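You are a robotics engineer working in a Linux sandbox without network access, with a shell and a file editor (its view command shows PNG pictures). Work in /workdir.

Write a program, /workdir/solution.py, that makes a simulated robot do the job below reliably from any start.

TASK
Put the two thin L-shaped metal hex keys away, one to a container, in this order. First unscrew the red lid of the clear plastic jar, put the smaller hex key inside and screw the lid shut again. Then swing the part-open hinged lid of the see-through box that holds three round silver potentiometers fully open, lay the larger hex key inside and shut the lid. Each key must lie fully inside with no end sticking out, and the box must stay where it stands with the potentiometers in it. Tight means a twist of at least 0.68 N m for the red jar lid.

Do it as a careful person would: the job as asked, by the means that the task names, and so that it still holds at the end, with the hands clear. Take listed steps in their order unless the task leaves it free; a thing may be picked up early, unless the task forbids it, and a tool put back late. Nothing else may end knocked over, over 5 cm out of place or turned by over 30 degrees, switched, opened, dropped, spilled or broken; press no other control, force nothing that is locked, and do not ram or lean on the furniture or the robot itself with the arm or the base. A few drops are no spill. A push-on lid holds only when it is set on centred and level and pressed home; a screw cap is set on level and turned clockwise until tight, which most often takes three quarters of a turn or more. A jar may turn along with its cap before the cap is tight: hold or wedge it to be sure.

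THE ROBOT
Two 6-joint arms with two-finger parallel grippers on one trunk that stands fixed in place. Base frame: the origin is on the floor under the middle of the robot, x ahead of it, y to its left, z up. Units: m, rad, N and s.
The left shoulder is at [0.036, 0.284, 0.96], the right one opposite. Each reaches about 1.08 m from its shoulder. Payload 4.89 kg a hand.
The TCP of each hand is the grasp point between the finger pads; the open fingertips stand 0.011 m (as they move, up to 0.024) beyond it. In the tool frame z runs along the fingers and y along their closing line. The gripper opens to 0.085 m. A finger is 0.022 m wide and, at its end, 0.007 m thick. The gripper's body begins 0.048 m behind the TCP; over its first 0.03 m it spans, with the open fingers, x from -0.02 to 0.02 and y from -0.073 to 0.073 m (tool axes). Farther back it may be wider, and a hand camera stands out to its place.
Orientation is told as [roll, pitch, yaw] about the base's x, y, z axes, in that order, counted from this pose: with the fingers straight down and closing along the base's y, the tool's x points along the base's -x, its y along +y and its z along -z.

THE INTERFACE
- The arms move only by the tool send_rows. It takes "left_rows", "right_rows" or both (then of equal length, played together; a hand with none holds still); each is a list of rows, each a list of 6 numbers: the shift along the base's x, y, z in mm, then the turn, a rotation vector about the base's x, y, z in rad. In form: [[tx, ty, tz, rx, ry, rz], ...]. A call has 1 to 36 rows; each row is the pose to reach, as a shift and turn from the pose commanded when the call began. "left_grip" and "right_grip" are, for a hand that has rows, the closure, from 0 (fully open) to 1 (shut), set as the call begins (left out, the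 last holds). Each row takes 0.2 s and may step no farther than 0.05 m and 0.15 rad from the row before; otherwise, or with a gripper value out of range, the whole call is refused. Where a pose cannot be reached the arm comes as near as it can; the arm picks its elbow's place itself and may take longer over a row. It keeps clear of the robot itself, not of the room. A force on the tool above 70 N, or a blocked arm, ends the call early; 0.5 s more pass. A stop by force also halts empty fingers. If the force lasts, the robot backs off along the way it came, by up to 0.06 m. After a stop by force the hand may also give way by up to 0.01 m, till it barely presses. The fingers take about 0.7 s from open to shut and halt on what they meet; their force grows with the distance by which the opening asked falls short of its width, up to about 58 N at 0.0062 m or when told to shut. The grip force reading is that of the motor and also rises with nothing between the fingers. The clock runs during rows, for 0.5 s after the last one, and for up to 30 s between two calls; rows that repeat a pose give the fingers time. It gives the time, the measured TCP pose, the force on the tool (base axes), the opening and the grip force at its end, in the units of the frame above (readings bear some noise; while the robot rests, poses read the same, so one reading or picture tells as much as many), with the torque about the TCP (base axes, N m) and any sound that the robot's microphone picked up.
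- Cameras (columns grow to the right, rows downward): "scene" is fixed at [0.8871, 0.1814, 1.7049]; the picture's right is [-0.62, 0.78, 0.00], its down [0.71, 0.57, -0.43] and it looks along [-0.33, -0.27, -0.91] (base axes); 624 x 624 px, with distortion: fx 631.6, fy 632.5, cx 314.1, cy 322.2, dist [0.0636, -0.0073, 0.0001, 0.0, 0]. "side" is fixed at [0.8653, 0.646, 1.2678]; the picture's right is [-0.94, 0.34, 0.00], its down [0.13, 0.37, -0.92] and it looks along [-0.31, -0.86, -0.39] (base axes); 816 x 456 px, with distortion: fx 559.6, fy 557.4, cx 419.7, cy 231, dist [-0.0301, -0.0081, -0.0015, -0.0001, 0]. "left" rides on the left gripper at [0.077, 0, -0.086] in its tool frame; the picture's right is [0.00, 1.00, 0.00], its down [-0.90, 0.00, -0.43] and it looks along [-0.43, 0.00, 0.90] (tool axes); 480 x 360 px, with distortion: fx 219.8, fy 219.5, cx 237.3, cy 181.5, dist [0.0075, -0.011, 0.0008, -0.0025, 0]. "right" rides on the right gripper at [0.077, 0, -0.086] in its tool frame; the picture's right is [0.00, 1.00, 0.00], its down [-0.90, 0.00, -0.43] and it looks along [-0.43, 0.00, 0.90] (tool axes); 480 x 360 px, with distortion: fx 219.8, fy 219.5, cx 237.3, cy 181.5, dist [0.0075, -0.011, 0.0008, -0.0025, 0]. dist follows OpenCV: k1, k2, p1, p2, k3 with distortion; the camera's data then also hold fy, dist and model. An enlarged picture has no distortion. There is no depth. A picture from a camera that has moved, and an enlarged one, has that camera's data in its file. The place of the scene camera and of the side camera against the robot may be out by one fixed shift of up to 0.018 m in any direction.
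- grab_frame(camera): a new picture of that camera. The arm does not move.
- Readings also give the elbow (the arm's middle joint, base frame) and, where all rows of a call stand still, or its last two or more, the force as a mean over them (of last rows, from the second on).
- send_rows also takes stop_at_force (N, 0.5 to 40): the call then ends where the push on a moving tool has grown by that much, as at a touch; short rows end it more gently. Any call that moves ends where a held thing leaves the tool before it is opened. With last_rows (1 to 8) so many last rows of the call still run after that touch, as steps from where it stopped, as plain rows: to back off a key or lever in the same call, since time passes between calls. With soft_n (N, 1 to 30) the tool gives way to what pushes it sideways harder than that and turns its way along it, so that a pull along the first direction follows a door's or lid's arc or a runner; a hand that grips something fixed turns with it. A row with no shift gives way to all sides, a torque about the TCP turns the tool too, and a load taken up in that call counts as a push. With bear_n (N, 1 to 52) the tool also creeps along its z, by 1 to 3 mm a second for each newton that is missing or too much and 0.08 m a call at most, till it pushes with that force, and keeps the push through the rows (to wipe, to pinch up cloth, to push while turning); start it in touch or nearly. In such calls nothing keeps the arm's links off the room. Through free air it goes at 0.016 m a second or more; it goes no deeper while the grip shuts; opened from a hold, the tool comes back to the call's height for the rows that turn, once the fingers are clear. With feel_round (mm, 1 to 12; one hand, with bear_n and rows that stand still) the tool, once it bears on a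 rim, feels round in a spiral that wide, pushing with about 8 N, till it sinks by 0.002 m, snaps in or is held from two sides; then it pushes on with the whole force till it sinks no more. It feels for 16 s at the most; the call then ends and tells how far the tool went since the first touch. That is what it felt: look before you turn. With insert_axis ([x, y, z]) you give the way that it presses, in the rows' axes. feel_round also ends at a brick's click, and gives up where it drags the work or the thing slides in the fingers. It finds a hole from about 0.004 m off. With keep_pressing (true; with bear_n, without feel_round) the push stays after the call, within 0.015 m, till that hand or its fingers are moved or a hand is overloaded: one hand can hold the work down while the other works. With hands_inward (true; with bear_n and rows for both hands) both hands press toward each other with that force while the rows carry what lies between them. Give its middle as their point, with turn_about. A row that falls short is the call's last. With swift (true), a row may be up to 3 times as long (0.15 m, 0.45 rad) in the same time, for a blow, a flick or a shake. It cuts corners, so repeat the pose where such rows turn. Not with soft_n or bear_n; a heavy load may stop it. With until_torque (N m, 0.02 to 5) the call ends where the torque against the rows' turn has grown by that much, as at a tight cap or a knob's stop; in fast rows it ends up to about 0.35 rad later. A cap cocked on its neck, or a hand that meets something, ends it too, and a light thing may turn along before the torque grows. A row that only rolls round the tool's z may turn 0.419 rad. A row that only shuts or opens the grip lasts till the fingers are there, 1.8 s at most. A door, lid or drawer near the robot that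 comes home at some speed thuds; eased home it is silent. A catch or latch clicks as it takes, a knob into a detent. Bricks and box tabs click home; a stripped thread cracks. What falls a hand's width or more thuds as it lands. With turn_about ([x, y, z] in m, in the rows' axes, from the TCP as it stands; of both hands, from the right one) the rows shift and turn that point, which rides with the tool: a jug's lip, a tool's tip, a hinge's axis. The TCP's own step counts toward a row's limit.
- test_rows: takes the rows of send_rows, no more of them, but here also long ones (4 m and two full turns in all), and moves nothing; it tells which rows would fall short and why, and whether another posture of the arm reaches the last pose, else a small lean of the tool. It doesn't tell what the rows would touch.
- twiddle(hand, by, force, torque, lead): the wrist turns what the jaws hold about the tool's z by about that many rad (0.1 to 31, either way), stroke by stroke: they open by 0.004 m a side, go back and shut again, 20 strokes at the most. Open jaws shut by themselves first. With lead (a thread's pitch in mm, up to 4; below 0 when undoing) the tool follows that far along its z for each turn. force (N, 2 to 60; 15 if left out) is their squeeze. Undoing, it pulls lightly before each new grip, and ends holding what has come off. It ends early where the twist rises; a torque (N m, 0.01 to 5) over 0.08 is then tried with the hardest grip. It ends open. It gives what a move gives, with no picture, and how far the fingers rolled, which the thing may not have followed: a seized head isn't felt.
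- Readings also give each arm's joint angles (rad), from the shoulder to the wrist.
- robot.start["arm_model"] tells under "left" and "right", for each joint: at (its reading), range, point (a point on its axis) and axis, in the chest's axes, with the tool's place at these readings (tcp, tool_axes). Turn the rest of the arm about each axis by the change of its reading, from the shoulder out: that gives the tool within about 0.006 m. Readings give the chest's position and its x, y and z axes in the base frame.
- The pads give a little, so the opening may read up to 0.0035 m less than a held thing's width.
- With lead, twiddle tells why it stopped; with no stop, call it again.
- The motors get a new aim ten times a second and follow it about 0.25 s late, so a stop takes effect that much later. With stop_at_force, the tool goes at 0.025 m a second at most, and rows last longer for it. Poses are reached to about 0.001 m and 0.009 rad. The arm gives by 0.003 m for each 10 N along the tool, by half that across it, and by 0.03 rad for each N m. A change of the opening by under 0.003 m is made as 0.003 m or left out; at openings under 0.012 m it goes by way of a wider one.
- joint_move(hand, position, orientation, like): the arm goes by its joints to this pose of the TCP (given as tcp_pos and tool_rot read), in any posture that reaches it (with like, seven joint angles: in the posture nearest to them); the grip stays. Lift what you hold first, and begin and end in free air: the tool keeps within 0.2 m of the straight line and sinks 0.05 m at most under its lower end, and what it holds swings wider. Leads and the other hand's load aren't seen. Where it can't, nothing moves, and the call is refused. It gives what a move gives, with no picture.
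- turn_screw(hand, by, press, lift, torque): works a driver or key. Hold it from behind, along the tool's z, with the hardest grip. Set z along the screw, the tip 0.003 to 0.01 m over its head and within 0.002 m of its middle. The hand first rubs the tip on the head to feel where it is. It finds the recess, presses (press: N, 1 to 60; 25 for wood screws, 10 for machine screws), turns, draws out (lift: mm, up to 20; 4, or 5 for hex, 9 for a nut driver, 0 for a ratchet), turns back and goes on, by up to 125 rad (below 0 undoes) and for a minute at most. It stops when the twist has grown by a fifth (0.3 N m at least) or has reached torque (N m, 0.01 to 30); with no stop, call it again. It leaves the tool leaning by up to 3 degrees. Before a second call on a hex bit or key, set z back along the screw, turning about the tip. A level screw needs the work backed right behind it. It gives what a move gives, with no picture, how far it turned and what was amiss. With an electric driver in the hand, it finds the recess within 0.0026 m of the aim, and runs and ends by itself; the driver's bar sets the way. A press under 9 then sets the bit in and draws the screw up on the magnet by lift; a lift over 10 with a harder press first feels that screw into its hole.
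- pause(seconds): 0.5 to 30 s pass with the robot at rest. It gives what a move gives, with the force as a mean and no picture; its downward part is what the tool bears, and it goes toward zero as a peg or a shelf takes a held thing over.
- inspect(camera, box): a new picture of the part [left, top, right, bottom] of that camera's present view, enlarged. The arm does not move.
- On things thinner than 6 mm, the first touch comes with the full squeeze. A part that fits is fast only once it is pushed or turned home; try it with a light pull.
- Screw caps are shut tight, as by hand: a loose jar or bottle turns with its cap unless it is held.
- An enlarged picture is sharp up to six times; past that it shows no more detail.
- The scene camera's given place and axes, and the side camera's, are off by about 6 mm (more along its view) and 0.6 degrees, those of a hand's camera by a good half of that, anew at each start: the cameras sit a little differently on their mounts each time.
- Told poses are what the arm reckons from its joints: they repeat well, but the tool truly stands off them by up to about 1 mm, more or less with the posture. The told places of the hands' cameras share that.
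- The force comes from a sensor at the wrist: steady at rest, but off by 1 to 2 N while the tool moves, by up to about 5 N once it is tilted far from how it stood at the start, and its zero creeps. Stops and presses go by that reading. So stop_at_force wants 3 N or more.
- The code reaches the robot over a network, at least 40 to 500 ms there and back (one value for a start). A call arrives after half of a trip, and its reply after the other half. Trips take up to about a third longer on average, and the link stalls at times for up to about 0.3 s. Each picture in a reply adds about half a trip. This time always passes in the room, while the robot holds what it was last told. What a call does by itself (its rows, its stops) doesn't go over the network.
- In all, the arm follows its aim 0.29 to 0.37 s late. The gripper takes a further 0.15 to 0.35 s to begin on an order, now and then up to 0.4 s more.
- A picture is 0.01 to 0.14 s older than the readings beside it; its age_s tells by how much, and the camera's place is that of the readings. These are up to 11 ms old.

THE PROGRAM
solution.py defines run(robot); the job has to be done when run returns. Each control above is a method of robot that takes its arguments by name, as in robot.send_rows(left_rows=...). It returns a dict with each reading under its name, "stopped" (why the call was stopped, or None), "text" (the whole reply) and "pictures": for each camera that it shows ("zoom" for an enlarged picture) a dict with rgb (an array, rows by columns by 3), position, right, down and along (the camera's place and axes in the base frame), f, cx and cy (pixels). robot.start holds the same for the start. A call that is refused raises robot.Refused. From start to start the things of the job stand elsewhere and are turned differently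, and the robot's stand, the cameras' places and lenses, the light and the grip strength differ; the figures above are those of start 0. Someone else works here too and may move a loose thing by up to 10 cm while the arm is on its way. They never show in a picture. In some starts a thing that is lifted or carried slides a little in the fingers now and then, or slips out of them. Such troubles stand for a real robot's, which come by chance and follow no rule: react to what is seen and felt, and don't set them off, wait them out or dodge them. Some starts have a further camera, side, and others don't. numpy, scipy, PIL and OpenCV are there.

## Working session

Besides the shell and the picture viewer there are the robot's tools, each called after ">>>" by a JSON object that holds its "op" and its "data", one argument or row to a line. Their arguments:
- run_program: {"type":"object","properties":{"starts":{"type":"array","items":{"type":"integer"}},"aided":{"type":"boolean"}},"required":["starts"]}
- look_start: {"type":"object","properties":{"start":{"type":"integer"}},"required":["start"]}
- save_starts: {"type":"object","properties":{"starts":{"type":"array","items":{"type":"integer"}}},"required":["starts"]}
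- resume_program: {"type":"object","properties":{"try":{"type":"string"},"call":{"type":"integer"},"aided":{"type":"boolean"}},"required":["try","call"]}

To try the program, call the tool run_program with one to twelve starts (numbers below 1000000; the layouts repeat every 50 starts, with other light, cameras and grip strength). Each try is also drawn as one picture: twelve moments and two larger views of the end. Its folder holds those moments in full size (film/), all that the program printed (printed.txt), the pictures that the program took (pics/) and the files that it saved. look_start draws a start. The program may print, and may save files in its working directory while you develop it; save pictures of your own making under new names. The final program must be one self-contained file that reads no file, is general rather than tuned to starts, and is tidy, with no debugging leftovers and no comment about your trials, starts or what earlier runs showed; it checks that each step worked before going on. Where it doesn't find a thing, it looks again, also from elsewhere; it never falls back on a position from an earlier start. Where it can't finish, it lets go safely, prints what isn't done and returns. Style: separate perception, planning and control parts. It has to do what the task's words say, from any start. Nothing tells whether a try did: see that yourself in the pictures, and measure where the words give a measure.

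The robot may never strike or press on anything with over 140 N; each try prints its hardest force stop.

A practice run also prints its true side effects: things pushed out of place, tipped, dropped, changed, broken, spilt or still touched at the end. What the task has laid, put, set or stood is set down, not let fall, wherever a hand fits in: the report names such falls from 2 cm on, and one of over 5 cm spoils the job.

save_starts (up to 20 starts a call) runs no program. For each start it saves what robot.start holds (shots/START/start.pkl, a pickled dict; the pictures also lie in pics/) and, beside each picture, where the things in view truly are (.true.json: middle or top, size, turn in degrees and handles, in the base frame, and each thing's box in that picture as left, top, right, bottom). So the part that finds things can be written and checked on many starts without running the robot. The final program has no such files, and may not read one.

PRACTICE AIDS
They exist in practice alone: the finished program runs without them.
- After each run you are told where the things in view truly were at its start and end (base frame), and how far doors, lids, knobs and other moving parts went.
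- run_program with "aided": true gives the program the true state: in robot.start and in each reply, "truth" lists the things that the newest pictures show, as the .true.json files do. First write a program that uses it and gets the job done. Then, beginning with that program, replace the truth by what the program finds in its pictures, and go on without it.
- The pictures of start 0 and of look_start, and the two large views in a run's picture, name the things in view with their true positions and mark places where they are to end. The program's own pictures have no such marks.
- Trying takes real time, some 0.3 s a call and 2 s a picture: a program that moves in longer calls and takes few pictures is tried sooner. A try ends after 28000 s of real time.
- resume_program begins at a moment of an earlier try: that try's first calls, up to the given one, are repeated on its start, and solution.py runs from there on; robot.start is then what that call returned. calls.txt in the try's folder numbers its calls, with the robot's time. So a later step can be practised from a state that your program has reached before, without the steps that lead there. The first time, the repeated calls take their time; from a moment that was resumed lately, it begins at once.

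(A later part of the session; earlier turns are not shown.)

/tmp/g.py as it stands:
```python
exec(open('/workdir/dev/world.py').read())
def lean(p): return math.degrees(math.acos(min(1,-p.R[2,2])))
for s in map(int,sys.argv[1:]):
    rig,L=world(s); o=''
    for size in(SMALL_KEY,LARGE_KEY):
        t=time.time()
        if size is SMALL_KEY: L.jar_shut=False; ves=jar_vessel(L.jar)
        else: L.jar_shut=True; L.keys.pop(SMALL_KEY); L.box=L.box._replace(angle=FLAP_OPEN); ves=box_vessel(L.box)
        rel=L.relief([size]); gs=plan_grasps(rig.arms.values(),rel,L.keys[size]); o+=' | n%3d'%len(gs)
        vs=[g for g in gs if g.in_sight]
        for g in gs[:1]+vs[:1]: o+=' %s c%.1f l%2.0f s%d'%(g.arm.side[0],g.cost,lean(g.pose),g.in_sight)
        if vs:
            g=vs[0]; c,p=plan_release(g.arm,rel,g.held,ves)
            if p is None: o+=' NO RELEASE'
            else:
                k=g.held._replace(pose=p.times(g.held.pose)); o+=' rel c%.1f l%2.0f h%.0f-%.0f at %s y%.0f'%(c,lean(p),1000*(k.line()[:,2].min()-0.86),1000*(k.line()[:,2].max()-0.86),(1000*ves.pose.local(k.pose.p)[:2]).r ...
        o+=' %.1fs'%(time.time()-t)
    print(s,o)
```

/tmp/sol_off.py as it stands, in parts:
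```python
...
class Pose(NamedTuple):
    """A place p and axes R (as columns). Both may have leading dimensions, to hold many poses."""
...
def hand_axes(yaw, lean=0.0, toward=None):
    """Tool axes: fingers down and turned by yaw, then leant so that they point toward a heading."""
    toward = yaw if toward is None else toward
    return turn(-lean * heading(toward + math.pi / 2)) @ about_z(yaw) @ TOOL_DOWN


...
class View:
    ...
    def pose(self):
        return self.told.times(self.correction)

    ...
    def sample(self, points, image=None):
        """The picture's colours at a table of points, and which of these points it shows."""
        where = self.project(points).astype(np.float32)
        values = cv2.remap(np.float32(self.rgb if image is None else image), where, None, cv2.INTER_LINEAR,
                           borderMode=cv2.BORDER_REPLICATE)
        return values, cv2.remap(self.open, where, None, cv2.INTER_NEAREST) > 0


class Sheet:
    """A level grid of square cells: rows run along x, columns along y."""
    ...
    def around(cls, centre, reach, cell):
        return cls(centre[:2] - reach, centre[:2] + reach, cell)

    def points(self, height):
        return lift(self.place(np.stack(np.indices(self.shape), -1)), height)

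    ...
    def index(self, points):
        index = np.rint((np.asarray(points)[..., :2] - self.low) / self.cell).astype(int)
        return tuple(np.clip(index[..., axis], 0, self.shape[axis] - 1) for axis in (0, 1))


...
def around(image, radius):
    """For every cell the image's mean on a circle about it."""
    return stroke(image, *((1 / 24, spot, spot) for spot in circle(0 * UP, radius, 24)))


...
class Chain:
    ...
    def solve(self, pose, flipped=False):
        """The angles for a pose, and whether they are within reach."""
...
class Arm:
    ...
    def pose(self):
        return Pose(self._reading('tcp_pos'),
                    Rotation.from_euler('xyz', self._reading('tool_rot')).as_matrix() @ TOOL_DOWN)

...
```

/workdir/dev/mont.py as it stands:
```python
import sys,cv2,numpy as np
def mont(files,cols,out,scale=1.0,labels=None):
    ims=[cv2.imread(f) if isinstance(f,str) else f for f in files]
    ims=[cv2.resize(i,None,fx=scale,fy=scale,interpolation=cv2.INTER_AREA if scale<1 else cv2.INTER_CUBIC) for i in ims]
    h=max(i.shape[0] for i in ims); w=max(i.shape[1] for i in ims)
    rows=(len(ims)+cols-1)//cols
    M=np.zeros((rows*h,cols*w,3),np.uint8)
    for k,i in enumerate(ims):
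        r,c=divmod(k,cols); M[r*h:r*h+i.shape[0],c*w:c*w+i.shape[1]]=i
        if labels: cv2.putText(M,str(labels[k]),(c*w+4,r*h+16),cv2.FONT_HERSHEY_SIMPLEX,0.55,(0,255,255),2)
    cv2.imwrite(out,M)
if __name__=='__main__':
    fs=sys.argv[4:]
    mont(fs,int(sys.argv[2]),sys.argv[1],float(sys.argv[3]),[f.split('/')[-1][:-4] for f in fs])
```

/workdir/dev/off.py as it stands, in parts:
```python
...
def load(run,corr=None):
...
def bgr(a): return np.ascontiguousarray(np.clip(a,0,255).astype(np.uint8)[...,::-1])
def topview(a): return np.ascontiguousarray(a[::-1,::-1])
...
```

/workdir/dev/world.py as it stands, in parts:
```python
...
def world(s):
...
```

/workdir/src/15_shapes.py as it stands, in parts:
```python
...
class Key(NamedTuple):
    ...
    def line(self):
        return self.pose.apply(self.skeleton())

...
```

```bash
cd /workdir && cat src/20_view.py src/21_survey.py src/22_ground.py src/23_keys.py
```

```text
# ======================================================================================
# Perception: cameras
# ======================================================================================

class View:
    """A picture and its camera. The correction is the camera's true pose in its told frame."""

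    def __init__(self, camera, picture, correction, hand=()):
        self.camera, self.rgb = camera, picture['rgb']
        self.told = Pose(np.array(picture['position'], float),
                         np.column_stack([picture['right'], picture['down'], picture['along']]))
        self.correction = correction
        self.focal = np.array([picture['f'], picture.get('fy') or picture['f']])
        self.centre = np.array([picture['cx'], picture['cy']])
        self.distortion = picture.get('dist')
        self.size = np.array(self.rgb.shape[1::-1])
        self.open = np.ones(self.rgb.shape[:2], np.uint8)
        for part in hand:
            outline = cv2.convexHull(self.pixels(self.pose.local(part)).astype(np.int32))
            cv2.fillConvexPoly(self.open, outline, 0)

    @property
    def pose(self):
        return self.told.times(self.correction)

    def pixels(self, local):
        """Where points of the camera's own frame show in the picture."""
        flat = np.clip(local[..., :2] / np.maximum(local[..., 2:], 1e-3), -1.6, 1.6)
        if self.distortion is not None:
            k1, k2, p1, p2, k3 = self.distortion
            x, y, rr = flat[..., :1], flat[..., 1:], dot(flat, flat)[..., None]
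            flat = flat * (1 + rr * (k1 + rr * (k2 + rr * k3)) + 2 * (p1 * y + p2 * x)) + rr * np.array([p2, p1])
        return flat * self.focal + self.centre

    def project(self, points):
        return self.pixels(self.pose.local(points))

    def rays(self, pixels):
        """Directions through pixels, in the base frame."""
        flat = (np.asarray(pixels, float) - self.centre) / self.focal
        for _ in range(4):
            flat = flat + (pixels - self.pixels(lift(flat, 1.0))) / self.focal
        return lift(flat, 1.0) @ self.pose.R.T

    def locate(self, pixels, height):
        """Where the rays through pixels meet a level plane."""
        rays, origin = self.rays(pixels), self.pose.p
        return origin + rays * ((height - origin[2]) / rays[..., 2:])

    def sample(self, points, image=None):
        """The picture's colours at a table of points, and which of these points it shows."""
        where = self.project(points).astype(np.float32)
        values = cv2.remap(np.float32(self.rgb if image is None else image), where, None, cv2.INTER_LINEAR,
                           borderMode=cv2.BORDER_REPLICATE)
        return values, cv2.remap(self.open, where, None, cv2.INTER_NEAREST) > 0


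class Sheet:
    """A level grid of square cells: rows run along x, columns along y."""

    def __init__(self, low, high, cell):
        self.low, self.cell = np.asarray(low, float)[:2], cell
        self.shape = tuple(np.round((np.asarray(high)[:2] - self.low) / cell).astype(int) + 1)

    @classmethod
    def around(cls, centre, reach, cell):
        return cls(centre[:2] - reach, centre[:2] + reach, cell)

    def points(self, height):
        return lift(self.place(np.stack(np.indices(self.shape), -1)), height)

    def place(self, index):
        return self.low + np.asarray(index) * self.cell

    def index(self, points):
        index = np.rint((np.asarray(points)[..., :2] - self.low) / self.cell).astype(int)
        return tuple(np.clip(index[..., axis], 0, self.shape[axis] - 1) for axis in (0, 1))

# ======================================================================================
# Perception: the bench, and where the cameras truly sit
# ======================================================================================

WORK_AREA = (0.45, -0.6), (1.25, 0.55)


def grain(view, sheet, height):
    """The fine pattern of a level plane as the view shows it, and where it shows it."""
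    colours, shown = view.sample(sheet.points(height))
    grey = np.log(colours.mean(-1) + 10)
    shown = cv2.erode(np.uint8(shown), np.ones((7, 7))) > 0
    return np.tanh(40 * (cv2.GaussianBlur(grey, (0, 0), 0.8) - cv2.GaussianBlur(grey, (0, 0), 2.5))) * shown, shown


def guess_bench_height(first, second):
    """The height of the level plane on which two views agree best."""
    sheet = Sheet(*WORK_AREA, 0.004)
    heights = np.arange(0.6, min(first.pose.p[2], second.pose.p[2]) - 0.15, 0.005)
    agreement = [np.mean(np.sign(grain(first, sheet, z)[0] * grain(second, sheet, z)[0])) for z in heights]
    return heights[np.argmax(agreement)]


def peak(scores):
    """The highest place of a table of scores, finer than its cells; None if it lies on the border."""
    row, column = np.unravel_index(scores.argmax(), scores.shape)
    if not (0 < row < scores.shape[0] - 1 and 0 < column < scores.shape[1] - 1):
        return None
    lines = np.array([scores[row - 1:row + 2, column], scores[row, column - 1:column + 2]])
    return [row, column] + (lines[:, 0] - lines[:, 2]) / (2 * (lines @ [1, -2, 1]) - 1e-9)


def matching_pixels(view, reference, height, search):
    """Pixels of two views that show the same patches of the bench."""
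    sheet, half = Sheet(*WORK_AREA, 0.0015), 16
    (pattern, shown), (known, _) = grain(view, sheet, height), grain(reference, sheet, height)
    wide, pairs = half + round(search / sheet.cell), []
    for row, column in itertools.product(*(range(wide, size - wide, 20) for size in sheet.shape)):
        patch = np.s_[row - half:row + half + 1, column - half:column + half + 1]
        if shown[patch].all():
            scores = cv2.matchTemplate(known[row - wide:row + wide + 1, column - wide:column + wide + 1],
                                       pattern[patch], cv2.TM_CCOEFF_NORMED)
            best = peak(scores)
            if best is not None and scores.max() > 0.55 and (scores > scores.max() - 0.15).sum() < 20:
                pairs.append([(row, column), (row, column) + best - (wide - half)])
    points = lift(sheet.place(np.reshape(pairs, (-1, 2, 2))), height)
    return view.project(points[:, 0]), reference.project(points[:, 1])


def calibrate(views, reference, height):
    """Corrects the cameras so that all views agree on the bench; gives the corrections and its height.

    The unknowns are each camera's shift and turn on its mount, and a small drift of each arm's reckoning.
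    """
    cameras = sorted({view.camera for view in views}) + [reference.camera]
    spread = np.repeat([[0.003, 0.006, 0.0007]] * (len(cameras) - 1) + [[0.02, 0.015, 0.0]], 3, axis=1)

    def adopt(values):
        errors = dict(zip(cameras, values[1:].reshape(spread.shape) * spread))
        corrections = {camera: Pose(error[:3], turn(error[3:6])) for camera, error in errors.items()}
        for view in (*views, reference):
            view.correction = corrections[view.camera]
        return corrections, height + 0.01 * values[0], [errors[view.camera][6:] for view in views]

    def gaps(values, matches):
        _, bench, drifts = adopt(values)
        return 1000 * np.vstack([(view.locate(own, bench - drift[2]) + drift - reference.locate(known, bench))[:, :2]
                                 for view, drift, (own, known) in zip(views, drifts, matches)])

    values = np.zeros(1 + spread.size)
    for search, tolerance in ((0.05, 2.0), (0.009, 0.7)):
        bench = adopt(values)[1]
        matches = [matching_pixels(view, reference, bench, search) for view in views]
        if sum(len(own) for own, _ in matches) < 40:
            raise Trouble('the cameras show too little of the bench in common')
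        for _ in range(6):
            weights = 0.5 / np.hypot(1, length(gaps(values, matches)) / tolerance)[:, None]
            values = optimize.least_squares(lambda trial: np.r_[(weights * gaps(trial, matches)).ravel(), trial[1:]],
                                            values, method='lm').x
    return adopt(values)[:2]

def disc(radius):
    reach = math.ceil(radius)
    return np.uint8(np.hypot(*np.ogrid[-reach:reach + 1, -reach:reach + 1]) <= radius + 0.3)


class Stereo:
    """The surface that two views taken side by side along y show, by its parallax against the bench."""

    def __init__(self, pair, height):
        first, second = sorted(pair, key=lambda view: view.pose.p[1])
        self.eye, self.height = first.pose.p, height
        self.sheet = Sheet(np.array(WORK_AREA[0]) - (0, 0.35), np.array(WORK_AREA[1]) + 0.3, 0.002)
        self.plane, pictures, masks = self.sheet.points(height), [], []
        for view in (first, second):
            colours, shown = view.sample(self.plane, cv2.GaussianBlur(np.float32(view.rgb), (0, 0), 0.6))
            shown = cv2.morphologyEx(np.uint8(shown), cv2.MORPH_OPEN, disc(20))
            pictures.append(np.uint8(15.9 * np.sqrt(colours)) * shown[..., None])
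            masks.append(cv2.erode(shown, disc(4)) > 0)
        matcher = cv2.StereoSGBM_create(minDisparity=-6, numDisparities=48, blockSize=5, P1=600, P2=2400,
                                        disp12MaxDiff=1, uniquenessRatio=10, speckleWindowSize=60, speckleRange=1,
                                        mode=cv2.STEREO_SGBM_MODE_HH)
        parallax = cv2.medianBlur(matcher.compute(*pictures), 5) / 16 * self.sheet.cell
        partner = self.sheet.index(self.plane - parallax[..., None] * (0, 1, 0))
        self.valid = (parallax > -6 * self.sheet.cell) & masks[0] & masks[1][partner]
        share = parallax / (second.pose.p[1] - self.eye[1] + parallax)
        self.points = self.plane + (self.eye - self.plane) * share[..., None]

    def sees_through(self, points):
        """Which points hang in what this pair shows to be free air."""
        surface = cv2.dilate(np.where(self.valid, self.points[..., 2], np.inf), disc(3))
        behind = self.eye + (points - self.eye) * (self.height - self.eye[2]) / (points[:, 2:] - self.eye[2])
        return surface[self.sheet.index(behind)] < points[:, 2] - 0.025


class Ground:
    """The bench: its height, where it is bare, and how high the things that are no part of the job stand on it."""

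    def __init__(self, pairs, height):
        self.height, self.sheet = height, Sheet(*WORK_AREA, 0.004)
        stereos = [Stereo(pair, height) for pair in pairs]
        points = np.vstack([stereo.points[stereo.valid] for stereo in stereos])
        backdrop = np.vstack([stereo.plane[stereo.valid] for stereo in stereos])
        inside = ((points[:, :2] > WORK_AREA[0]) & (points[:, :2] < WORK_AREA[1])).all(1)
        level = self._density(points[inside & (abs(points[:, 2] - height) < 0.006)])
        patches = ndimage.label(cv2.morphologyEx(np.uint8(level > 1.5), cv2.MORPH_OPEN, disc(4)))[0]
        self.bare = patches == 1 + np.bincount(patches[patches > 0] - 1, minlength=1).argmax()
        if self.bare.sum() * self.sheet.cell ** 2 < 0.05:
            raise Trouble('no bench to be seen')
        front = self.sheet.place(np.column_stack([self.bare.argmax(0), range(self.sheet.shape[1])]))[self.bare.any(0)]
        self._front_edge = stats.siegelslopes(*front.T)
        points = points[inside & (points[:, 2] > height + 0.012) & (self.inset(backdrop) > 0.01)]
        points = points[~np.any([stereo.sees_through(points) for stereo in stereos], 0)]
        self.tops = np.zeros(self.sheet.shape, np.float32)
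        np.maximum.at(self.tops, self.sheet.index(points), points[:, 2])
        self.tops = cv2.morphologyEx(self.tops * (self._density(points) > 1), cv2.MORPH_CLOSE, disc(2))
        self.strike(np.zeros(2), 0)

    def _density(self, points):
        counts = np.zeros(self.sheet.shape)
        np.add.at(counts, self.sheet.index(points), 1)
        return ndimage.uniform_filter(counts, 3)

    def inset(self, points):
        """How far points lie behind the bench's front edge."""
        return points[..., 0] - np.polyval(self._front_edge, points[..., 1])

    def strike(self, centre, radius):
        """Takes a thing of the job off the map, as it has a model of its own, and with it all specks."""
        self.tops[apart(self.sheet.points(0), centre) < radius] = 0
        patches = ndimage.label(self.tops > 0)[0]
        self.tops[np.bincount(patches.ravel())[patches] < 25] = 0

    def clutter(self, margin):
        return cv2.dilate(self.tops, disc(margin / self.sheet.cell))
# ======================================================================================
# Perception: the hex keys
# ======================================================================================

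def stroke(image, *pieces):
    """For every cell the weighted sum of the image's means along pieces (weight, offset, offset) next to it."""
    reach = math.ceil(max(length(end) for _, *ends in pieces for end in ends))
    padded = cv2.copyMakeBorder(image, reach, reach, reach, reach, cv2.BORDER_CONSTANT)
    total = np.zeros_like(image)
    for weight, start, end in pieces:
        spots = np.rint(np.linspace(start[:2], end[:2], min(8, 1 + round(length(end - start))))).astype(int) + reach
        for row, column in spots:
            cv2.scaleAdd(padded[row:row + len(image), column:column + image.shape[1]], weight / len(spots), total, total)
    return total


def key_scores(view, sheet, height, angles):
    """For each size, side and angle (in degrees): how well a key with its bend in each cell fits the picture.

    A key is made of thin straight bars that stand out from a ground which is alike on both of their sides.
    """
    colours, shown = view.sample(sheet.points(height))
    usual = np.log(cv2.medianBlur(np.uint8(colours), 2 * round(0.008 / sheet.cell) + 1) + np.float32(20))
    colours = np.log(colours + 20)
    contrast, smooth = (colours - usual)[..., 0] * shown, cv2.GaussianBlur(colours, (0, 0), 0.001 / sheet.cell)

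    @functools.cache
    def bars(degrees):
        along, across = (heading(radians(angle)) / sheet.cell for angle in (degrees, degrees + 90))
        lines = abs(stroke(contrast, (1, -0.002 * along, 0.002 * along)))
        core = stroke(lines, (1, -0.0018 * across, 0.0018 * across))
        flanks = stroke(lines, (0.5, 0.0045 * across, 0.0065 * across), (0.5, -0.0045 * across, -0.0065 * across))
        step = abs(stroke(smooth, (1, 0.006 * across, 0.007 * across), (-1, -0.006 * across, -0.007 * across)))
        return np.clip((core - flanks) / (core + 0.15), 0, 1) / (1 + (step.sum(-1) / 0.9) ** 4)

    def arm(degrees, reach):
        way, evidence = heading(radians(degrees)) / sheet.cell, bars(degrees % 180)
        inner = stroke(evidence, (1, 0.005 * way, 0.6 * reach * way), (-0.5, -0.005 * way, -0.011 * way))
        outer = stroke(evidence, (1, 0.6 * reach * way, (reach - 0.001) * way),
                       (-0.5, (reach + 0.001) * way, (reach + 0.007) * way))
        return both(inner, outer)

    def both(first, second):
        return (first + second) / 4 + np.minimum(first, second) / 2

    for size, degrees in itertools.product((SMALL_KEY, LARGE_KEY), angles):
        long = arm(degrees, size.long)
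        for side in (1, -1):
            short = arm(degrees + side * round(math.degrees(KEY_BEND)), size.short)
            yield (size, side, degrees), both(long, short) * (size.long / SMALL_KEY.long) ** 0.35


def find_keys(view, sheet, height, allowed=True, angles=range(0, 360, 5), least=0.2):
    """(score, key) for all that looks like a key lying level at that height, the best first."""
    best, which, kinds = np.zeros(sheet.shape, np.float32), np.zeros(sheet.shape, int), []
    for kind, scores in key_scores(view, sheet, height, angles):
        which[scores > best], best = len(kinds), np.maximum(best, scores)
        kinds.append(kind)
    best, found = best * allowed, []
    peaks = np.argwhere((best > least) & (best == ndimage.maximum_filter(best, round(0.008 / sheet.cell))))
    for index in sorted(map(tuple, peaks), key=lambda index: -best[index]):
        size, side, degrees = kinds[which[index]]
        key = Key(size, side, Pose(lift(sheet.place(index), height), about_z(radians(degrees))))
        if all(np.mean(spatial.distance.cdist(key.line(), other.line()).min(1) < 0.004) < 0.2 for _, other in found):
            found.append((best[index], key))
    return found
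```

```bash
cd /workdir && cat src/24_jar.py src/25_box.py dev/d1.py dev/off.py; ls runs
```

```text
# ======================================================================================
# Perception: the jar and its lid
# ======================================================================================

def redness(colours):
    """From 0 for wood, orange and grey to 1 for red and pink."""
    red, green, blue = np.moveaxis(colours, -1, 0)
    return np.clip(((red - green - 1.5 * np.maximum(green - blue, 0)) / (red + 30) - 0.06) / 0.14, 0, 1)


def around(image, radius):
    """For every cell the image's mean on a circle about it."""
    return stroke(image, *((1 / 24, spot, spot) for spot in circle(0 * UP, radius, 24)))


def find_red_round(view, sheet, height, filled):
    """(score, centre) for the best match to the lid (filled) or to the ring under the open jar's neck."""
    colours, shown = view.sample(sheet.points(height))
    red = redness(colours) * shown
    middle = around(red, RING_RADIUS / 2 / sheet.cell)
    scores = (around(cv2.dilate(red, disc(0.002 / sheet.cell)), (RING_RADIUS - 0.002) / sheet.cell)
              - around(red, (RING_RADIUS + 0.005) / sheet.cell) - (1 - middle if filled else middle))
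    scores = cv2.GaussianBlur(scores, (0, 0), 0.001 / sheet.cell)
    return scores.max(), lift(sheet.place(np.unravel_index(scores.argmax(), scores.shape)), height)


def fit_red_edge(view, centre):
    """The exact centre and the radius of the outer edge of the lid or ring; the sides that show are left out."""
    ways, radii = circle(0 * UP, 1, 90), RING_RADIUS + np.arange(-0.007, 0.007, 0.0002)
    for _ in range(2):
        colours, shown = view.sample(centre + radii[:, None] * ways[:, None])
        shade = ndimage.gaussian_filter1d((colours[..., 0] - colours[..., 1]) / (colours[..., 0] + 30), 1.5, order=1)
        edge = shade.argmin(1)
        good = shown.all(1) & (redness(colours).max(1) > 0.5) & (ways @ (view.pose.p - centre) < RING_RADIUS - 0.003)
        if good.sum() < 30:
            return None
        points = (centre + radii[edge, None] * ways)[good]
        fit = optimize.least_squares(lambda values: apart(points, values) - values[2], [*centre[:2], RING_RADIUS],
                                     loss='cauchy', f_scale=0.0004, x_scale=0.001)
        centre = lift(fit.x, centre[2])
    return (centre, fit.x[2]) if np.median(abs(fit.fun)) < 0.0006 else None
# ======================================================================================
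# Perception: the parts box
# ======================================================================================

def pot_scores(view, sheet, bench):
    """For every cell: does the round edge of a potentiometer's top run about it?"""
    colours, shown = view.sample(sheet.points(bench + POT_HEIGHT))
    logs = cv2.GaussianBlur(np.log(colours + 20), (0, 0), 0.0005 / sheet.cell)
    slopes = np.stack(np.gradient(logs, axis=(0, 1)), -1) * (0.001 / sheet.cell * shown[..., None, None])
    scores = 0
    for way in circle(0 * UP, 1, 24):
        outward, sideways = (abs(slopes @ np.float32(axis[:2])).max(-1) for axis in (way, np.cross(way, UP)))
        spot = way * POT_RADIUS / sheet.cell
        scores += stroke((outward - sideways) / (outward + sideways + 0.04), (1 / 24, spot, spot))
    return scores


def find_pot_row(view, sheet, bench):
    """(score, pose) for the best row of three potentiometers; it runs along the pose's y."""
    scores = cv2.dilate(pot_scores(view, sheet, bench), disc(0.0012 / sheet.cell))
    best = -np.inf, None
    for yaw in np.radians(np.arange(-90, 90, 3)):
        step = heading(yaw + math.pi / 2) * POT_PITCH / sheet.cell
        three = np.array([scores, stroke(scores, (1, step, step)), stroke(scores, (1, -step, -step))])
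        row = (three.min(0) + three.mean(0)) / 2
        if row.max() > best[0]:
            best = row.max(), Pose(lift(sheet.place(np.unravel_index(row.argmax(), row.shape)), bench), about_z(yaw))
    return best


def box_faces(angle):
    """(tint, corners in the box's frame) of its floor, the two skins of its walls, its flap and the flap's tab."""
    faces = []
    for inset in (0.0, BOX_WALL):
        floor = lift((BOX_HALF - inset) * np.array([(-1, -1), (1, -1), (1, 1), (-1, 1)]), inset)
        faces += [(0.15, floor)] + [(0.6, np.vstack([ends, lift(ends[::-1], BOX_HEIGHT)]))
                                    for ends in np.stack([floor, np.roll(floor, 1, 0)], 1)]
    for near, far, half in ((0, FLAP_LENGTH, BOX_HALF[1]), (FLAP_LENGTH - 0.002, FLAP_LENGTH + FLAP_TAB, TAB_HALF)):
        faces.append((1.0, np.array([flap_point(angle, radius) + (0, side * half, 0)
                                     for radius, side in ((near, -1), (near, 1), (far, 1), (far, -1))])))
    return faces


class Tint:
    """The faint green that each layer of the box's plastic adds to a picture."""
    SURROUND = 25, 25

    def __init__(self, view):
        self.view, self.scale = view, 200 / view.size.min()
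        usable = np.float32((view.open > 0) & (view.rgb.max(-1) < 250) & (view.rgb.min(-1) > 20))
        colours, self.weight = (cv2.resize(image, None, fx=self.scale, fy=self.scale, interpolation=cv2.INTER_AREA)
                                for image in (np.float32(view.rgb), usable))
        green = np.log(colours + 5) @ np.float32([-0.59, 1, -0.41])
        green -= np.median(green)
        self.weight = self.weight ** 4 / (1 + ((green - 0.02) / 0.05) ** 8)
        self.detail = self._detail(green)

    def _detail(self, image):
        usual = cv2.blur(image * self.weight, self.SURROUND) / (cv2.blur(self.weight, self.SURROUND) + 1e-3)
        return (image - usual) * self.weight

    def likeness(self, pose, angle):
        """How well a box that stands so explains the picture, up to 1."""
        layers = np.zeros(self.weight.shape, np.float32)
        for tint, face in box_faces(angle):
            corners = np.int32(16 * ((self.view.project(pose.apply(face)) + 0.5) * self.scale - 0.5))
            layers += cv2.fillConvexPoly(np.zeros(layers.shape, np.uint8), corners, 255 * tint, cv2.LINE_AA, 4)
        near = cv2.blur(layers, self.SURROUND) > 1
        model, seen = self._detail(layers)[near], self.detail[near]
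        return float(model @ seen / (length(model) * length(seen) + 1e-9))


def fit_box(view, row):
    """(likeness, box) out of a close view and the pose of its row of potentiometers."""
    tint = Tint(view)

    def placed(values):
        """Shift in mm, turn and flap angle in degrees."""
        return row.times(Pose(lift(values / 1000, 0.0), about_z(radians(values[2])))), radians(values[3])

    def misfit(values):
        return -tint.likeness(*placed(values))

    places = [(-1000 * POT_OFFSET, 0, 0), (1000 * POT_OFFSET, 0, 180)]
    for _ in range(2):
        guess = min((np.r_[place, angle] for place in places for angle in np.arange(0, 125, 2.5)), key=misfit)
        simplex = guess + np.vstack([np.zeros(4), np.diag([1.5, 1.5, 1.5, 3])])
        fit = optimize.minimize(misfit, guess, method='Nelder-Mead',
                                options={'initial_simplex': simplex, 'xatol': 0.1, 'fatol': 1e-3})
        places = [fit.x[:3]]
    pose, angle = placed(fit.x)
    pots = pose.local(row.apply(np.outer([-1, 0, 1], [0, POT_PITCH, 0])))
    return -fit.fun, Box(pose, np.clip(angle, 0, FLAP_OPEN), pots)
class Ground:
    def __init__(s,jar):
        s.height=0.86; s.sheet=Sheet(*WORK_AREA,0.005); P=s.sheet.points(0)-jar
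        h=np.zeros(s.sheet.shape,np.float32); h[P[...,0]>0.115]=0.91; h[(P[...,0]>0.14)&(abs(P[...,1]-0.09)<0.1)]=1.09; s.h=h
    def clutter(s,m): return cv2.dilate(s.h,np.ones((1+2*int(m/0.005+0.5),)*2))
def run(robot):
    robot=_Rec(robot)
    try: collect(robot)
    finally: robot.dump()
def collect(robot):
    rig=Rig(robot); T=robot.truth
    jar=np.array(T['plastic jar']['centre']); box=np.array(T['clear parts box']['centre'])
    ground=Ground(jar)
    posts=np.array([[*jar[:2],0.95,0.04]]+[[box[0],box[1]+d,0.95,0.035] for d in(-0.035,0,0.035)])
    other={'left':'right','right':'left'}
    def relief(a): return Relief(ground,np.vstack([posts,arm_posts(rig.arms[other[a.side]])]))
    def go(a,p):
        r=a.follow(plan_route(a,relief(a),p)); e=lambda:((1000*(a.pose.p-p.p)).round(1),(1000*turn_vector(a.pose.R@p.R.T)).round(0))
        a.rest()
    park={s:Pose(np.array([0.45,sg*0.45,1.2]),hand_axes(0)) for s,sg in(('left',1),('right',-1))}
    for s,a in rig.arms.items():
        a.set_opening(0.02); go(a,park[s])
    robot.tag='scene'; rig.picture('scene')
    for x in(0.70,0.91):
        for y in(-0.27,-0.05,0.17):
            robot.tag='tile'; rig.close_up('scene',np.array([x,y,0.86]),0.16)
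    robot.tag='scenebox'; rig.close_up('scene',box+[0.015,0,0],0.09)
    for s,sg in(('left',1),('right',-1)):
        a=rig.arms[s]
        y0=0.10 if sg>0 else -0.20
        for x,y,z,yaw,lean in((0.70,y0+sg*0.04,1.2,0,0),(0.70,y0-sg*0.04,1.2,0,0),(0.74,y0,1.12,-90,0),(0.74,y0-sg*0.04,1.25,-155,35),(0.74,y0+sg*0.04,1.25,-155,35)):
            go(a,Pose(np.array([x,y,z]),hand_axes(sg*radians(yaw),radians(lean),0)))
            robot.tag='survey'; rig.picture(s)
        for n,r in(('small hex key',0.055),('large hex key',0.06),('plastic jar',0.06),('clear parts box',0.085)):
            if n not in T: print('no truth',n); continue
            c=np.array(T[n]['centre'])
            if n=='plastic jar': c[2]=0.949
            cs={k:plan_vantage(b,Relief(ground,posts),c+[0,0,0.0],distance=0.11 if 'key' in n else 0.13) for k,b in rig.arms.items()}
            if min(cs,key=lambda k:cs[k][0]+1e-3*apart(rig.arms[k].chain.base,c))!=s: continue
            go(a,cs[s][1]); robot.tag=n; rig.close_up(s,c,r)
            if 'box' in n:
                go(a,plan_vantage(a,Relief(ground,posts),c,yaw=-sg*math.pi/2,distance=0.13)[1]); robot.tag='boxside'; rig.close_up(s,c,r)
        go(a,park[s])
import sys,glob,os,pickle,time
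sys.path.insert(0,'/workdir/dev')
from build import build
from mont import mont
_names=sorted(os.path.basename(f)[:-3] for f in glob.glob('/workdir/src/*.py'))
open('/tmp/sol_off.py','w').write(build(_names,out=None))
exec(compile(open('/tmp/sol_off.py').read(),'/tmp/sol_off.py','exec'))
np.set_printoptions(precision=4,suppress=True,linewidth=200)
IDENT=Pose(np.zeros(3),np.eye(3))
def load(run,corr=None):
    log=pickle.load(open(f'/workdir/runs/{run}/log.pkl','rb')); out=[]
    for e in log:
        for c,p in e['pictures'].items():
            if 'rgb' not in p: continue
            cam=e['kw'].get('camera',c); st=e['state']; hand=(); tool=None
            if cam in('left','right'):
                tool=Pose(np.array(st[cam+'_tcp_pos']),Rotation.from_euler('xyz',st[cam+'_tool_rot']).as_matrix()@TOOL_DOWN)
                hand=[tool.apply(x) for x in hand_silhouette(max(0,st[cam+'_width']))]
                p={**p,'position':tool.apply(CAMERA_IN_TOOL)}
            v=View(cam,p,(corr or {}).get(cam,IDENT),hand); v.tag=e['tag'] or 'start'; v.truth=e['truth']; v.call=e['call']; v.tool=tool; v.state=st
            out.append(v)
    return out
def bgr(a): return np.ascontiguousarray(np.clip(a,0,255).astype(np.uint8)[...,::-1])
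def topview(a): return np.ascontiguousarray(a[::-1,::-1])
RUNS12=[f'012_start{s}' for s in (8,10,22,26,43,47,15,48,36,11,17,25)]
RUNS13=[f'013_start{s}' for s in (3,27,33,20,42,45)]
004_start0
005_start0
006_start0
007_start0
008_start0
009_start0
010_start0
011_start8
012_start10
012_start11
012_start15
012_start17
012_start22
012_start25
012_start26
012_start36
012_start43
012_start47
012_start48
012_start8
013_start20
013_start27
013_start3
013_start33
013_start42
013_start45
```

View /workdir/start0/pics/000_scene.png

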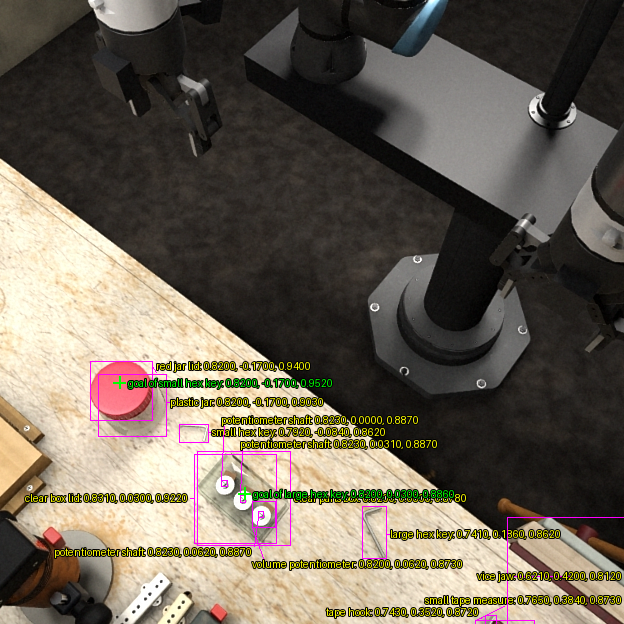

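```bash
cd /workdir && cat dev/e4.py dev/e5.py dev/e6.py | cut -c1-220
```

```text
def tr(b,*names):
    for n in names:
        t=b.truth[n]; print('   ',n,t['centre'],t.get('yaw'),t.get('tilt'),t.get('foot_top_z'),t.get('now'))
def run(robot):
    b=Bot(robot)
    ch=np.array(robot.start['chest position'])
    K={h:Kin(robot.start['arm_model'][h],ch) for h in('left','right')}
    T=b.truth
    jar=np.array(T['plastic jar']['centre'])
    psi=D(-30)
    R=Rz(psi)@Ry(D(-75))@Rz(np.pi)@R0
    a=R[:,2]
    hold=np.r_[jar[:2],0.898]-a*0.004
    pre=hold-a*0.12+[0,0,0.10]
    b.move('right',[0.7,-0.35,1.15])
    q,ok=K['left'].ik(pre,R,[0.6,0.6,1.2,0.3,-1.5,0]); print(q,ok)
    o=b.upd(robot.joint_move(hand='left',position=list(pre),orientation=list(R2rpy(R)),like=[q[0],q[1],0,*q[2:]]))
    b.sync('left'); b.show('left')
    b.move('left',hold-a*0.07,R)
    b.move('left',hold,R,step=0.01,stop_at_force=5)
    b.grip('left',1.0)
    top=np.r_[jar[:2],0.949]
    A=lambda d: Rz(psi+D(d))@R0
    b.move('right',top+[0,0,0.08],A(-48))
    b.move('right',top+[0,0,0.0],step=0.01,stop_at_force=5)
    p=top.copy()
    for i in range(8):
        b.grip('right',1.0,tag='grip'); f0=b.last['right_force'][2]
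        p=p+[0,0,0.0008]
        b.move('right',p,A(48),tag='turn'); tr(b,'red jar lid','plastic jar')
        f1=b.last['right_force'][2]
        b.move('right',p+[0,0,0.005],step=0.002,tag='pull'); tr(b,'red jar lid','plastic jar')
        b.show('left')
        if b.last['right_force'][2]>-3: break
        b.move('right',p,tag='back')
        b.grip('right',0.0)
        b.move('right',p,A(-48),astep=0.3,tag='return')
    b.move('right',p+[0,0,0.05],step=0.01,tag='lift'); tr(b,'red jar lid','plastic jar')
    b.zoom_at('side',jar+[-0.01,0,0.05],0.08,'z_1')
    b.pic('left','l_1')
    b.pic('right','r_1')
    b.move('right',R=A(0))
    b.move('right',p+[0,0,0.012],step=0.01)
    b.move('right',R=A(48))
    b.move('right',p-[0,0,0.01],step=0.002,stop_at_force=4,tag='set'); tr(b,'red jar lid','plastic jar')
    for i in range(8):
        o=b.move('right',b.cmd['right'][0]-[0,0,0.0008],A(-48),astep=0.1,until_torque=1.0,tag='screw'); tr(b,'red jar lid','plastic jar')
        if o['stopped']: break
        b.grip('right',0.0)
        b.move('right',None,A(48),astep=0.3,tag='return')
        b.grip('right',1.0,tag='grip')
    b.upd(robot.pause(seconds=1)); b.show('right'); b.show('left')
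    b.grip('right',0.0)
    b.move('right',top+[0,0,0.08])
    b.grip('left',0.0)
    b.move('left',hold-a*0.07,R)
    tr(b,'red jar lid','plastic jar')
def run(robot):
    b=Bot(robot)
    T=b.truth
    box=np.array(T['clear parts box']['centre']); piv=np.array(T['clear box lid']['pivot'])
    u=lambda a: np.array([-math.cos(D(a)),0,math.sin(D(a))])
    def looks(n):
        b.move('left',box+[-0.10,0.06,0.19],R0)
        b.zoom_at('scene',box+[0.015,0,0.02],0.09,'s_'+n)
        b.move('left',box+[-0.03,0.0,0.15],R0)
        b.zoom_at('left',box+[0.015,0,0.03],0.085,'a_'+n)
        b.move('left',box+[0.01,0.05,0.15],Rz(D(-90))@Ry(D(-15))@R0)
        b.zoom_at('left',box+[0.015,0,0.03],0.085,'b_'+n)
        b.zoom_at('side',box+[0.015,0,0.03],0.07,'d_'+n)
        b.move('left',box+[-0.06,0.0,0.15],R0)
    b.grip('left',1.0)
    looks('50')
    R=Ry(D(-50))@R0
    corner=R@np.array([-0.010,0,0.023])
    at=lambda a,r=0.052: piv+r*u(a)-corner
    b.move('left',at(30)+[-0.05,0,0.06],R)
    b.move('left',at(35)+[-0.03,0,0.01],R)
    b.move('left',at(35),R,step=0.01); tr(b,'clear box lid','clear parts box')
    for a0,a1 in((35,60),(60,90),(90,110),(110,115),(115,118),(118,121),(121,124),(124,127)):
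        path(b,'left',[at(a) for a in np.linspace(a0,a1,max(2,(a1-a0)//4))[1:]],tag=str(a1)); tr(b,'clear box lid','clear parts box')
    b.move('left',at(100)+[-0.02,0,0.04],step=0.01); tr(b,'clear box lid','clear parts box')
    looks('120')
    R=Ry(D(-10))@R0
    corner=R@np.array([0.011,0,0.024]); w=-R[:,2]
    def at(a): return (piv+0.069*u(a)-0.013*w if a>80 else piv+0.056*u(a))-corner
    b.move('left',at(130)+[0,0,0.05],R)
    b.move('left',at(130),R,step=0.01); tr(b,'clear box lid','clear parts box')
    for a0,a1 in((130,115),(115,100),(100,80),(80,50),(50,20),(20,10),(10,6)):
        path(b,'left',[at(a) for a in np.linspace(a0,a1,max(2,(a0-a1)//4))[1:]],tag=str(a1)); tr(b,'clear box lid','clear parts box')
    for i in range(6):
        o=b.move('left',b.cmd['left'][0]-[0,0,0.001],hold=2); tr(b,'clear box lid','clear parts box'); print([l for l in o['text'].split('\n') if 'sound' in l or 'click' in l or 'heard' in l])
    b.move('left',b.cmd['left'][0]+[0,0,0.04]); tr(b,'clear box lid','clear parts box')
    looks('0')
def run(robot):
    b=Bot(robot)
    print(robot.start.keys())
    h='right'
    jar=np.array([0.82,-0.172,0.86])
    b.grip('left',0.0)
    b.move('left',b.pos('left')-b.rot('left')[:,2]*0.08)
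    b.move('left',b.pos('left')+[-0.15,0.15,0.1])
    b.move(h,[0.78,-0.30,1.0],R0)
    b.move(h,[0.78,-0.30,0.89],R0)
    b.move(h,[0.78,-0.30,0.86],step=0.005,stop_at_force=3)
    tr(b,'red jar lid')
    b.grip(h,0)
    b.move(h,[0.78,-0.30,1.02],R0)
    # small key: corner (0.779,-0.0765) tip (0.7995,-0.1055) in picture
    tip=np.array([0.792+0.0078,-0.084-0.0218,0.86])+[0.001,0,0]; cor=np.array([0.792-0.0135,-0.084+0.008,0.86])+[0.001,0,0]
    d=(tip-cor)/np.linalg.norm(tip-cor); az=math.atan2(d[1],d[0]); print(az)
    R=Rz(az)@R0
    g=cor+d*0.02
    b.move(h,g+[0,0,0.13],R,grip=0.75)
    b.move(h,g+[0,0,0.06],R)
    b.zoom_at(h,g,0.04,'k0')
    b.move(h,g+[0,0,0.031],R)
    b.move(h,g+[0,0,0.015],R,step=0.002,stop_at_force=3)
    b.move(h,b.cmd[h][0]+[0,0,0.0005])
    b.zoom_at(h,g,0.04,'k1')
    b.grip(h,1.0); tr(b,'small hex key')
    b.zoom_at(h,g,0.04,'k2')
    b.move(h,g+[0,0,0.13],R); tr(b,'small hex key')
    b.zoom_at(h,b.pos(h)+R[:,2]*0.022,0.04,'k3')
    b.zoom_at('side',b.pos(h)+R[:,2]*0.022,0.04,'k4')
    b.move(h,jar+[0,0,0.13],R)
    b.move(h,jar+[0,0,0.05],R,step=0.005,stop_at_force=4); tr(b,'small hex key','plastic jar')
    b.move(h,b.cmd[h][0]+[0,0,0.006]); tr(b,'small hex key','plastic jar')
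    b.zoom_at('side',jar+[0,0,0.06],0.07,'k5')
    o=b.grip(h,0.87); print(o['text'][-300:]); tr(b,'small hex key','plastic jar')
    b.move(h,jar+[0,0,0.14],R)
    b.move(h,jar+[0.05,0,0.16],R0,grip=0)
    b.zoom_at(h,jar+[0,0,0.04],0.05,'k6')
    b.zoom_at('scene',jar+[0,0,0.04],0.06,'k7')
    tr(b,'small hex key','plastic jar')
    b.move(h,jar+[-0.2,-0.1,0.26],R0,grip=0)
    b.zoom_at('scene',jar+[0,0,0.04],0.06,'k7')
```

```bash
cd /workdir && timeout 300 python -u /tmp/g.py 0 1 10 22; python - <<'E'
import json,glob
for f in glob.glob('/workdir/shots/0/pics/*scene*.true.json'):
    for t in json.load(open(f))['things']: print({k:v for k,v in t.items() if k!='box'})
E
```

```text
0  | n132 r c2.5 l 0 s1 r c2.5 l 0 s1 rel c5.1 l 8 h49-55 at [ -9. -14.] y48 0.5s | n684 l c2.0 l 0 s1 l c2.0 l 0 s1 rel c3.5 l 0 h36-36 at [-10.  20.] y-87 0.3s
1  | n176 r c2.9 l 0 s1 r c2.9 l 0 s1 rel c7.8 l24 h64-81 at [-1. 19.] y-119 0.4s | n840 l c2.1 l 0 s1 l c2.1 l 0 s1 rel c3.8 l 8 h34-37 at [-5. 21.] y-99 0.4s
10  | n 16 r c4.7 l26 s1 r c4.7 l26 s1 rel c4.8 l 0 h40-57 at [-12.  -7.] y17 0.5s | n148 l c4.2 l10 s1 l c4.2 l10 s1 rel c3.4 l 0 h30-40 at [-14.  18.] y-86 0.3s
22  | n  0 0.1s | n336 l c2.5 l 0 s1 l c2.5 l 0 s1 rel c3.5 l 0 h36-36 at [-10.  42.] y-86 0.4s
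{'name': 'plastic jar', 'centre': [0.82, -0.17, 0.903], 'size': [0.08, 0.08, 0.086], 'yaw': -90.0, 'tilt': 0, 'foot_top_z': [0.86, 0.946]}
{'name': 'small hex key', 'centre': [0.792, -0.084, 0.862], 'size': [0.035, 0.04, 0.004], 'yaw': 159.0, 'tilt': 0, 'foot_top_z': [0.86, 0.864]}
{'name': 'clear box lid', 'centre': [0.831, 0.03, 0.922], 'handles': [[0.808, 0.03, 0.949]], 'moves': 'turns', 'axis': [0.0, 1.0, 0.0], 'pivot': [0.851, 0.03, 0.897], 'now': 49.7, 'shut_open': [0.0, 120.0]}
{'name': 'large hex key', 'centre': [0.741, 0.186, 0.862], 'size': [0.053, 0.054, 0.004], 'yaw': -84.0, 'tilt': 0, 'foot_top_z': [0.86, 0.864]}
{'name': 'clear parts box', 'centre': [0.82, 0.03, 0.878], 'size': [0.105, 0.062, 0.036], 'yaw': -90.0, 'tilt': 0, 'foot_top_z': [0.86, 0.896]}
{'name': 'red jar lid', 'centre': [0.82, -0.17, 0.94], 'size': [0.074, 0.073, 0.018], 'yaw': -90.0, 'tilt': 0, 'foot_top_z': [0.931, 0.949]}
{'name': 'tape hook', 'centre': [0.743, 0.352, 0.872], 'moves': 'slides', 'axis': [0.0, -1.0, 0.0], 'now': -0.0, 'shut_open': [0.0, 0.045]}
{'name': 'small tape measure', 'centre': [0.765, 0.384, 0.873], 'size': [0.06, 0.056, 0.026], 'yaw': -90.0, 'tilt': 0, 'foot_top_z': [0.86, 0.886]}
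{'name': 'vice jaw', 'centre': [0.621, 0.42, 0.812], 'moves': 'slides', 'axis': [-1.0, 0.0, 0.0], 'now': -0.0, 'shut_open': [0.0, 0.1]}
{'name': 'potentiometer shaft', 'centre': [0.823, 0.062, 0.887], 'moves': 'turns', 'axis': [0.0, 0.0, -1.0], 'pivot': [0.823, 0.062, 0.883], 'now': -0.0, 'shut_open': [0.0, 300.0]}
{'name': 'volume potentiometer', 'centre': [0.82, 0.062, 0.873], 'size': [0.024, 0.03, 0.019], 'yaw': -90.0, 'tilt': 0, 'foot_top_z': [0.864, 0.883]}
{'name': 'potentiometer shaft', 'centre': [0.823, 0.031, 0.887], 'moves': 'turns', 'axis': [0.0, 0.0, -1.0], 'pivot': [0.823, 0.031, 0.883], 'now': 0.0, 'shut_open': [0.0, 300.0]}
{'name': 'potentiometer shaft', 'centre': [0.823, 0.0, 0.887], 'moves': 'turns', 'axis': [0.0, 0.0, -1.0], 'pivot': [0.823, 0.0, 0.883], 'now': -0.0, 'shut_open': [0.0, 300.0]}
```

```bash
cd /workdir && cat > /tmp/a.py <<'E'
exec(open('/workdir/dev/world.py').read())
ims=[]
for s in (22,10,15,27):
    rig,L=world(s); v=rig.first_views['scene']
    sh=Sheet.around(L.jar+[0.02,0.12,0],0.22,0.001)
    c,_=v.sample(sh.points(0.86)); im=bgr(c)
    t=L.ground.tops[L.ground.sheet.index(sh.points(0))]
    cs,_=cv2.findContours(np.uint8(t>0),cv2.RETR_LIST,cv2.CHAIN_APPROX_NONE); cv2.drawContours(im,cs,-1,(255,0,0),1)
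    cs,_=cv2.findContours(np.uint8(t>0.95),cv2.RETR_LIST,cv2.CHAIN_APPROX_NONE); cv2.drawContours(im,cs,-1,(255,0,255),1)
    for k in L.keys.values():
        r,c_=sh.index(k.line()); cv2.polylines(im,[np.c_[c_,r].astype(np.int32)],False,(0,200,0),1)
    ims.append(topview(im)); print(s,L.jar,L.box.pose.p,[k.pose.p for k in L.keys.values()])
cv2.imwrite('/tmp/m.png',np.vstack([np.hstack(ims[:2]),np.hstack(ims[2:])]))
arm=rig.arms['left']; print(arm.chain.base,arm.chain.upper,arm.chain.fore,arm.chain.hand,arm.chain.link,arm.chain.offset)
for z in(0.885,0.95,1.0,1.06):
  print(z,[max(x for x in np.arange(0.6,1.2,0.005) if arm.chain.solve(Pose(np.array([x,0.284,z]),hand_axes(0,radians(l),0)))[1])-0.036 for l in(0,10,20,30,40)])
E
python /tmp/a.py
```

```text
22 [ 0.87 -0.17  0.86] [0.87 0.03 0.86] [array([0.9508, 0.1091, 0.8615]), array([0.8658, 0.1635, 0.862 ])]
10 [ 0.87 -0.17  0.86] [0.87 0.03 0.86] [array([ 0.936 , -0.0172,  0.8615]), array([0.961, 0.151, 0.862])]
15 [ 0.82 -0.12  0.86] [0.82 0.08 0.86] [array([0.9079, 0.0867, 0.8615]), array([0.7578, 0.2394, 0.862 ])]
27 [ 0.82 -0.12  0.86] [0.82 0.08 0.86] [array([0.8847, 0.0606, 0.8615]), array([0.7084, 0.2281, 0.862 ])]
[0.06   0.42   0.9601] 0.4249779644882141 0.3920066805659344 0.24196630339508143 0.09993891999999997 -0.13401848999999996
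0.885 [np.float64(0.9140000000000003), np.float64(0.9540000000000003), np.float64(0.9990000000000003), np.float64(1.0340000000000003), np.float64(1.0590000000000004)]
0.95 [np.float64(0.8940000000000002), np.float64(0.9390000000000003), np.float64(0.9840000000000004), np.float64(1.0240000000000005), np.float64(1.0540000000000003)]
1.0 [np.float64(0.8790000000000002), np.float64(0.9240000000000003), np.float64(0.9690000000000003), np.float64(1.0140000000000002), np.float64(1.0440000000000005)]
1.06 [np.float64(0.8540000000000002), np.float64(0.9040000000000002), np.float64(0.9490000000000003), np.float64(0.9940000000000002), np.float64(1.0290000000000004)]
```

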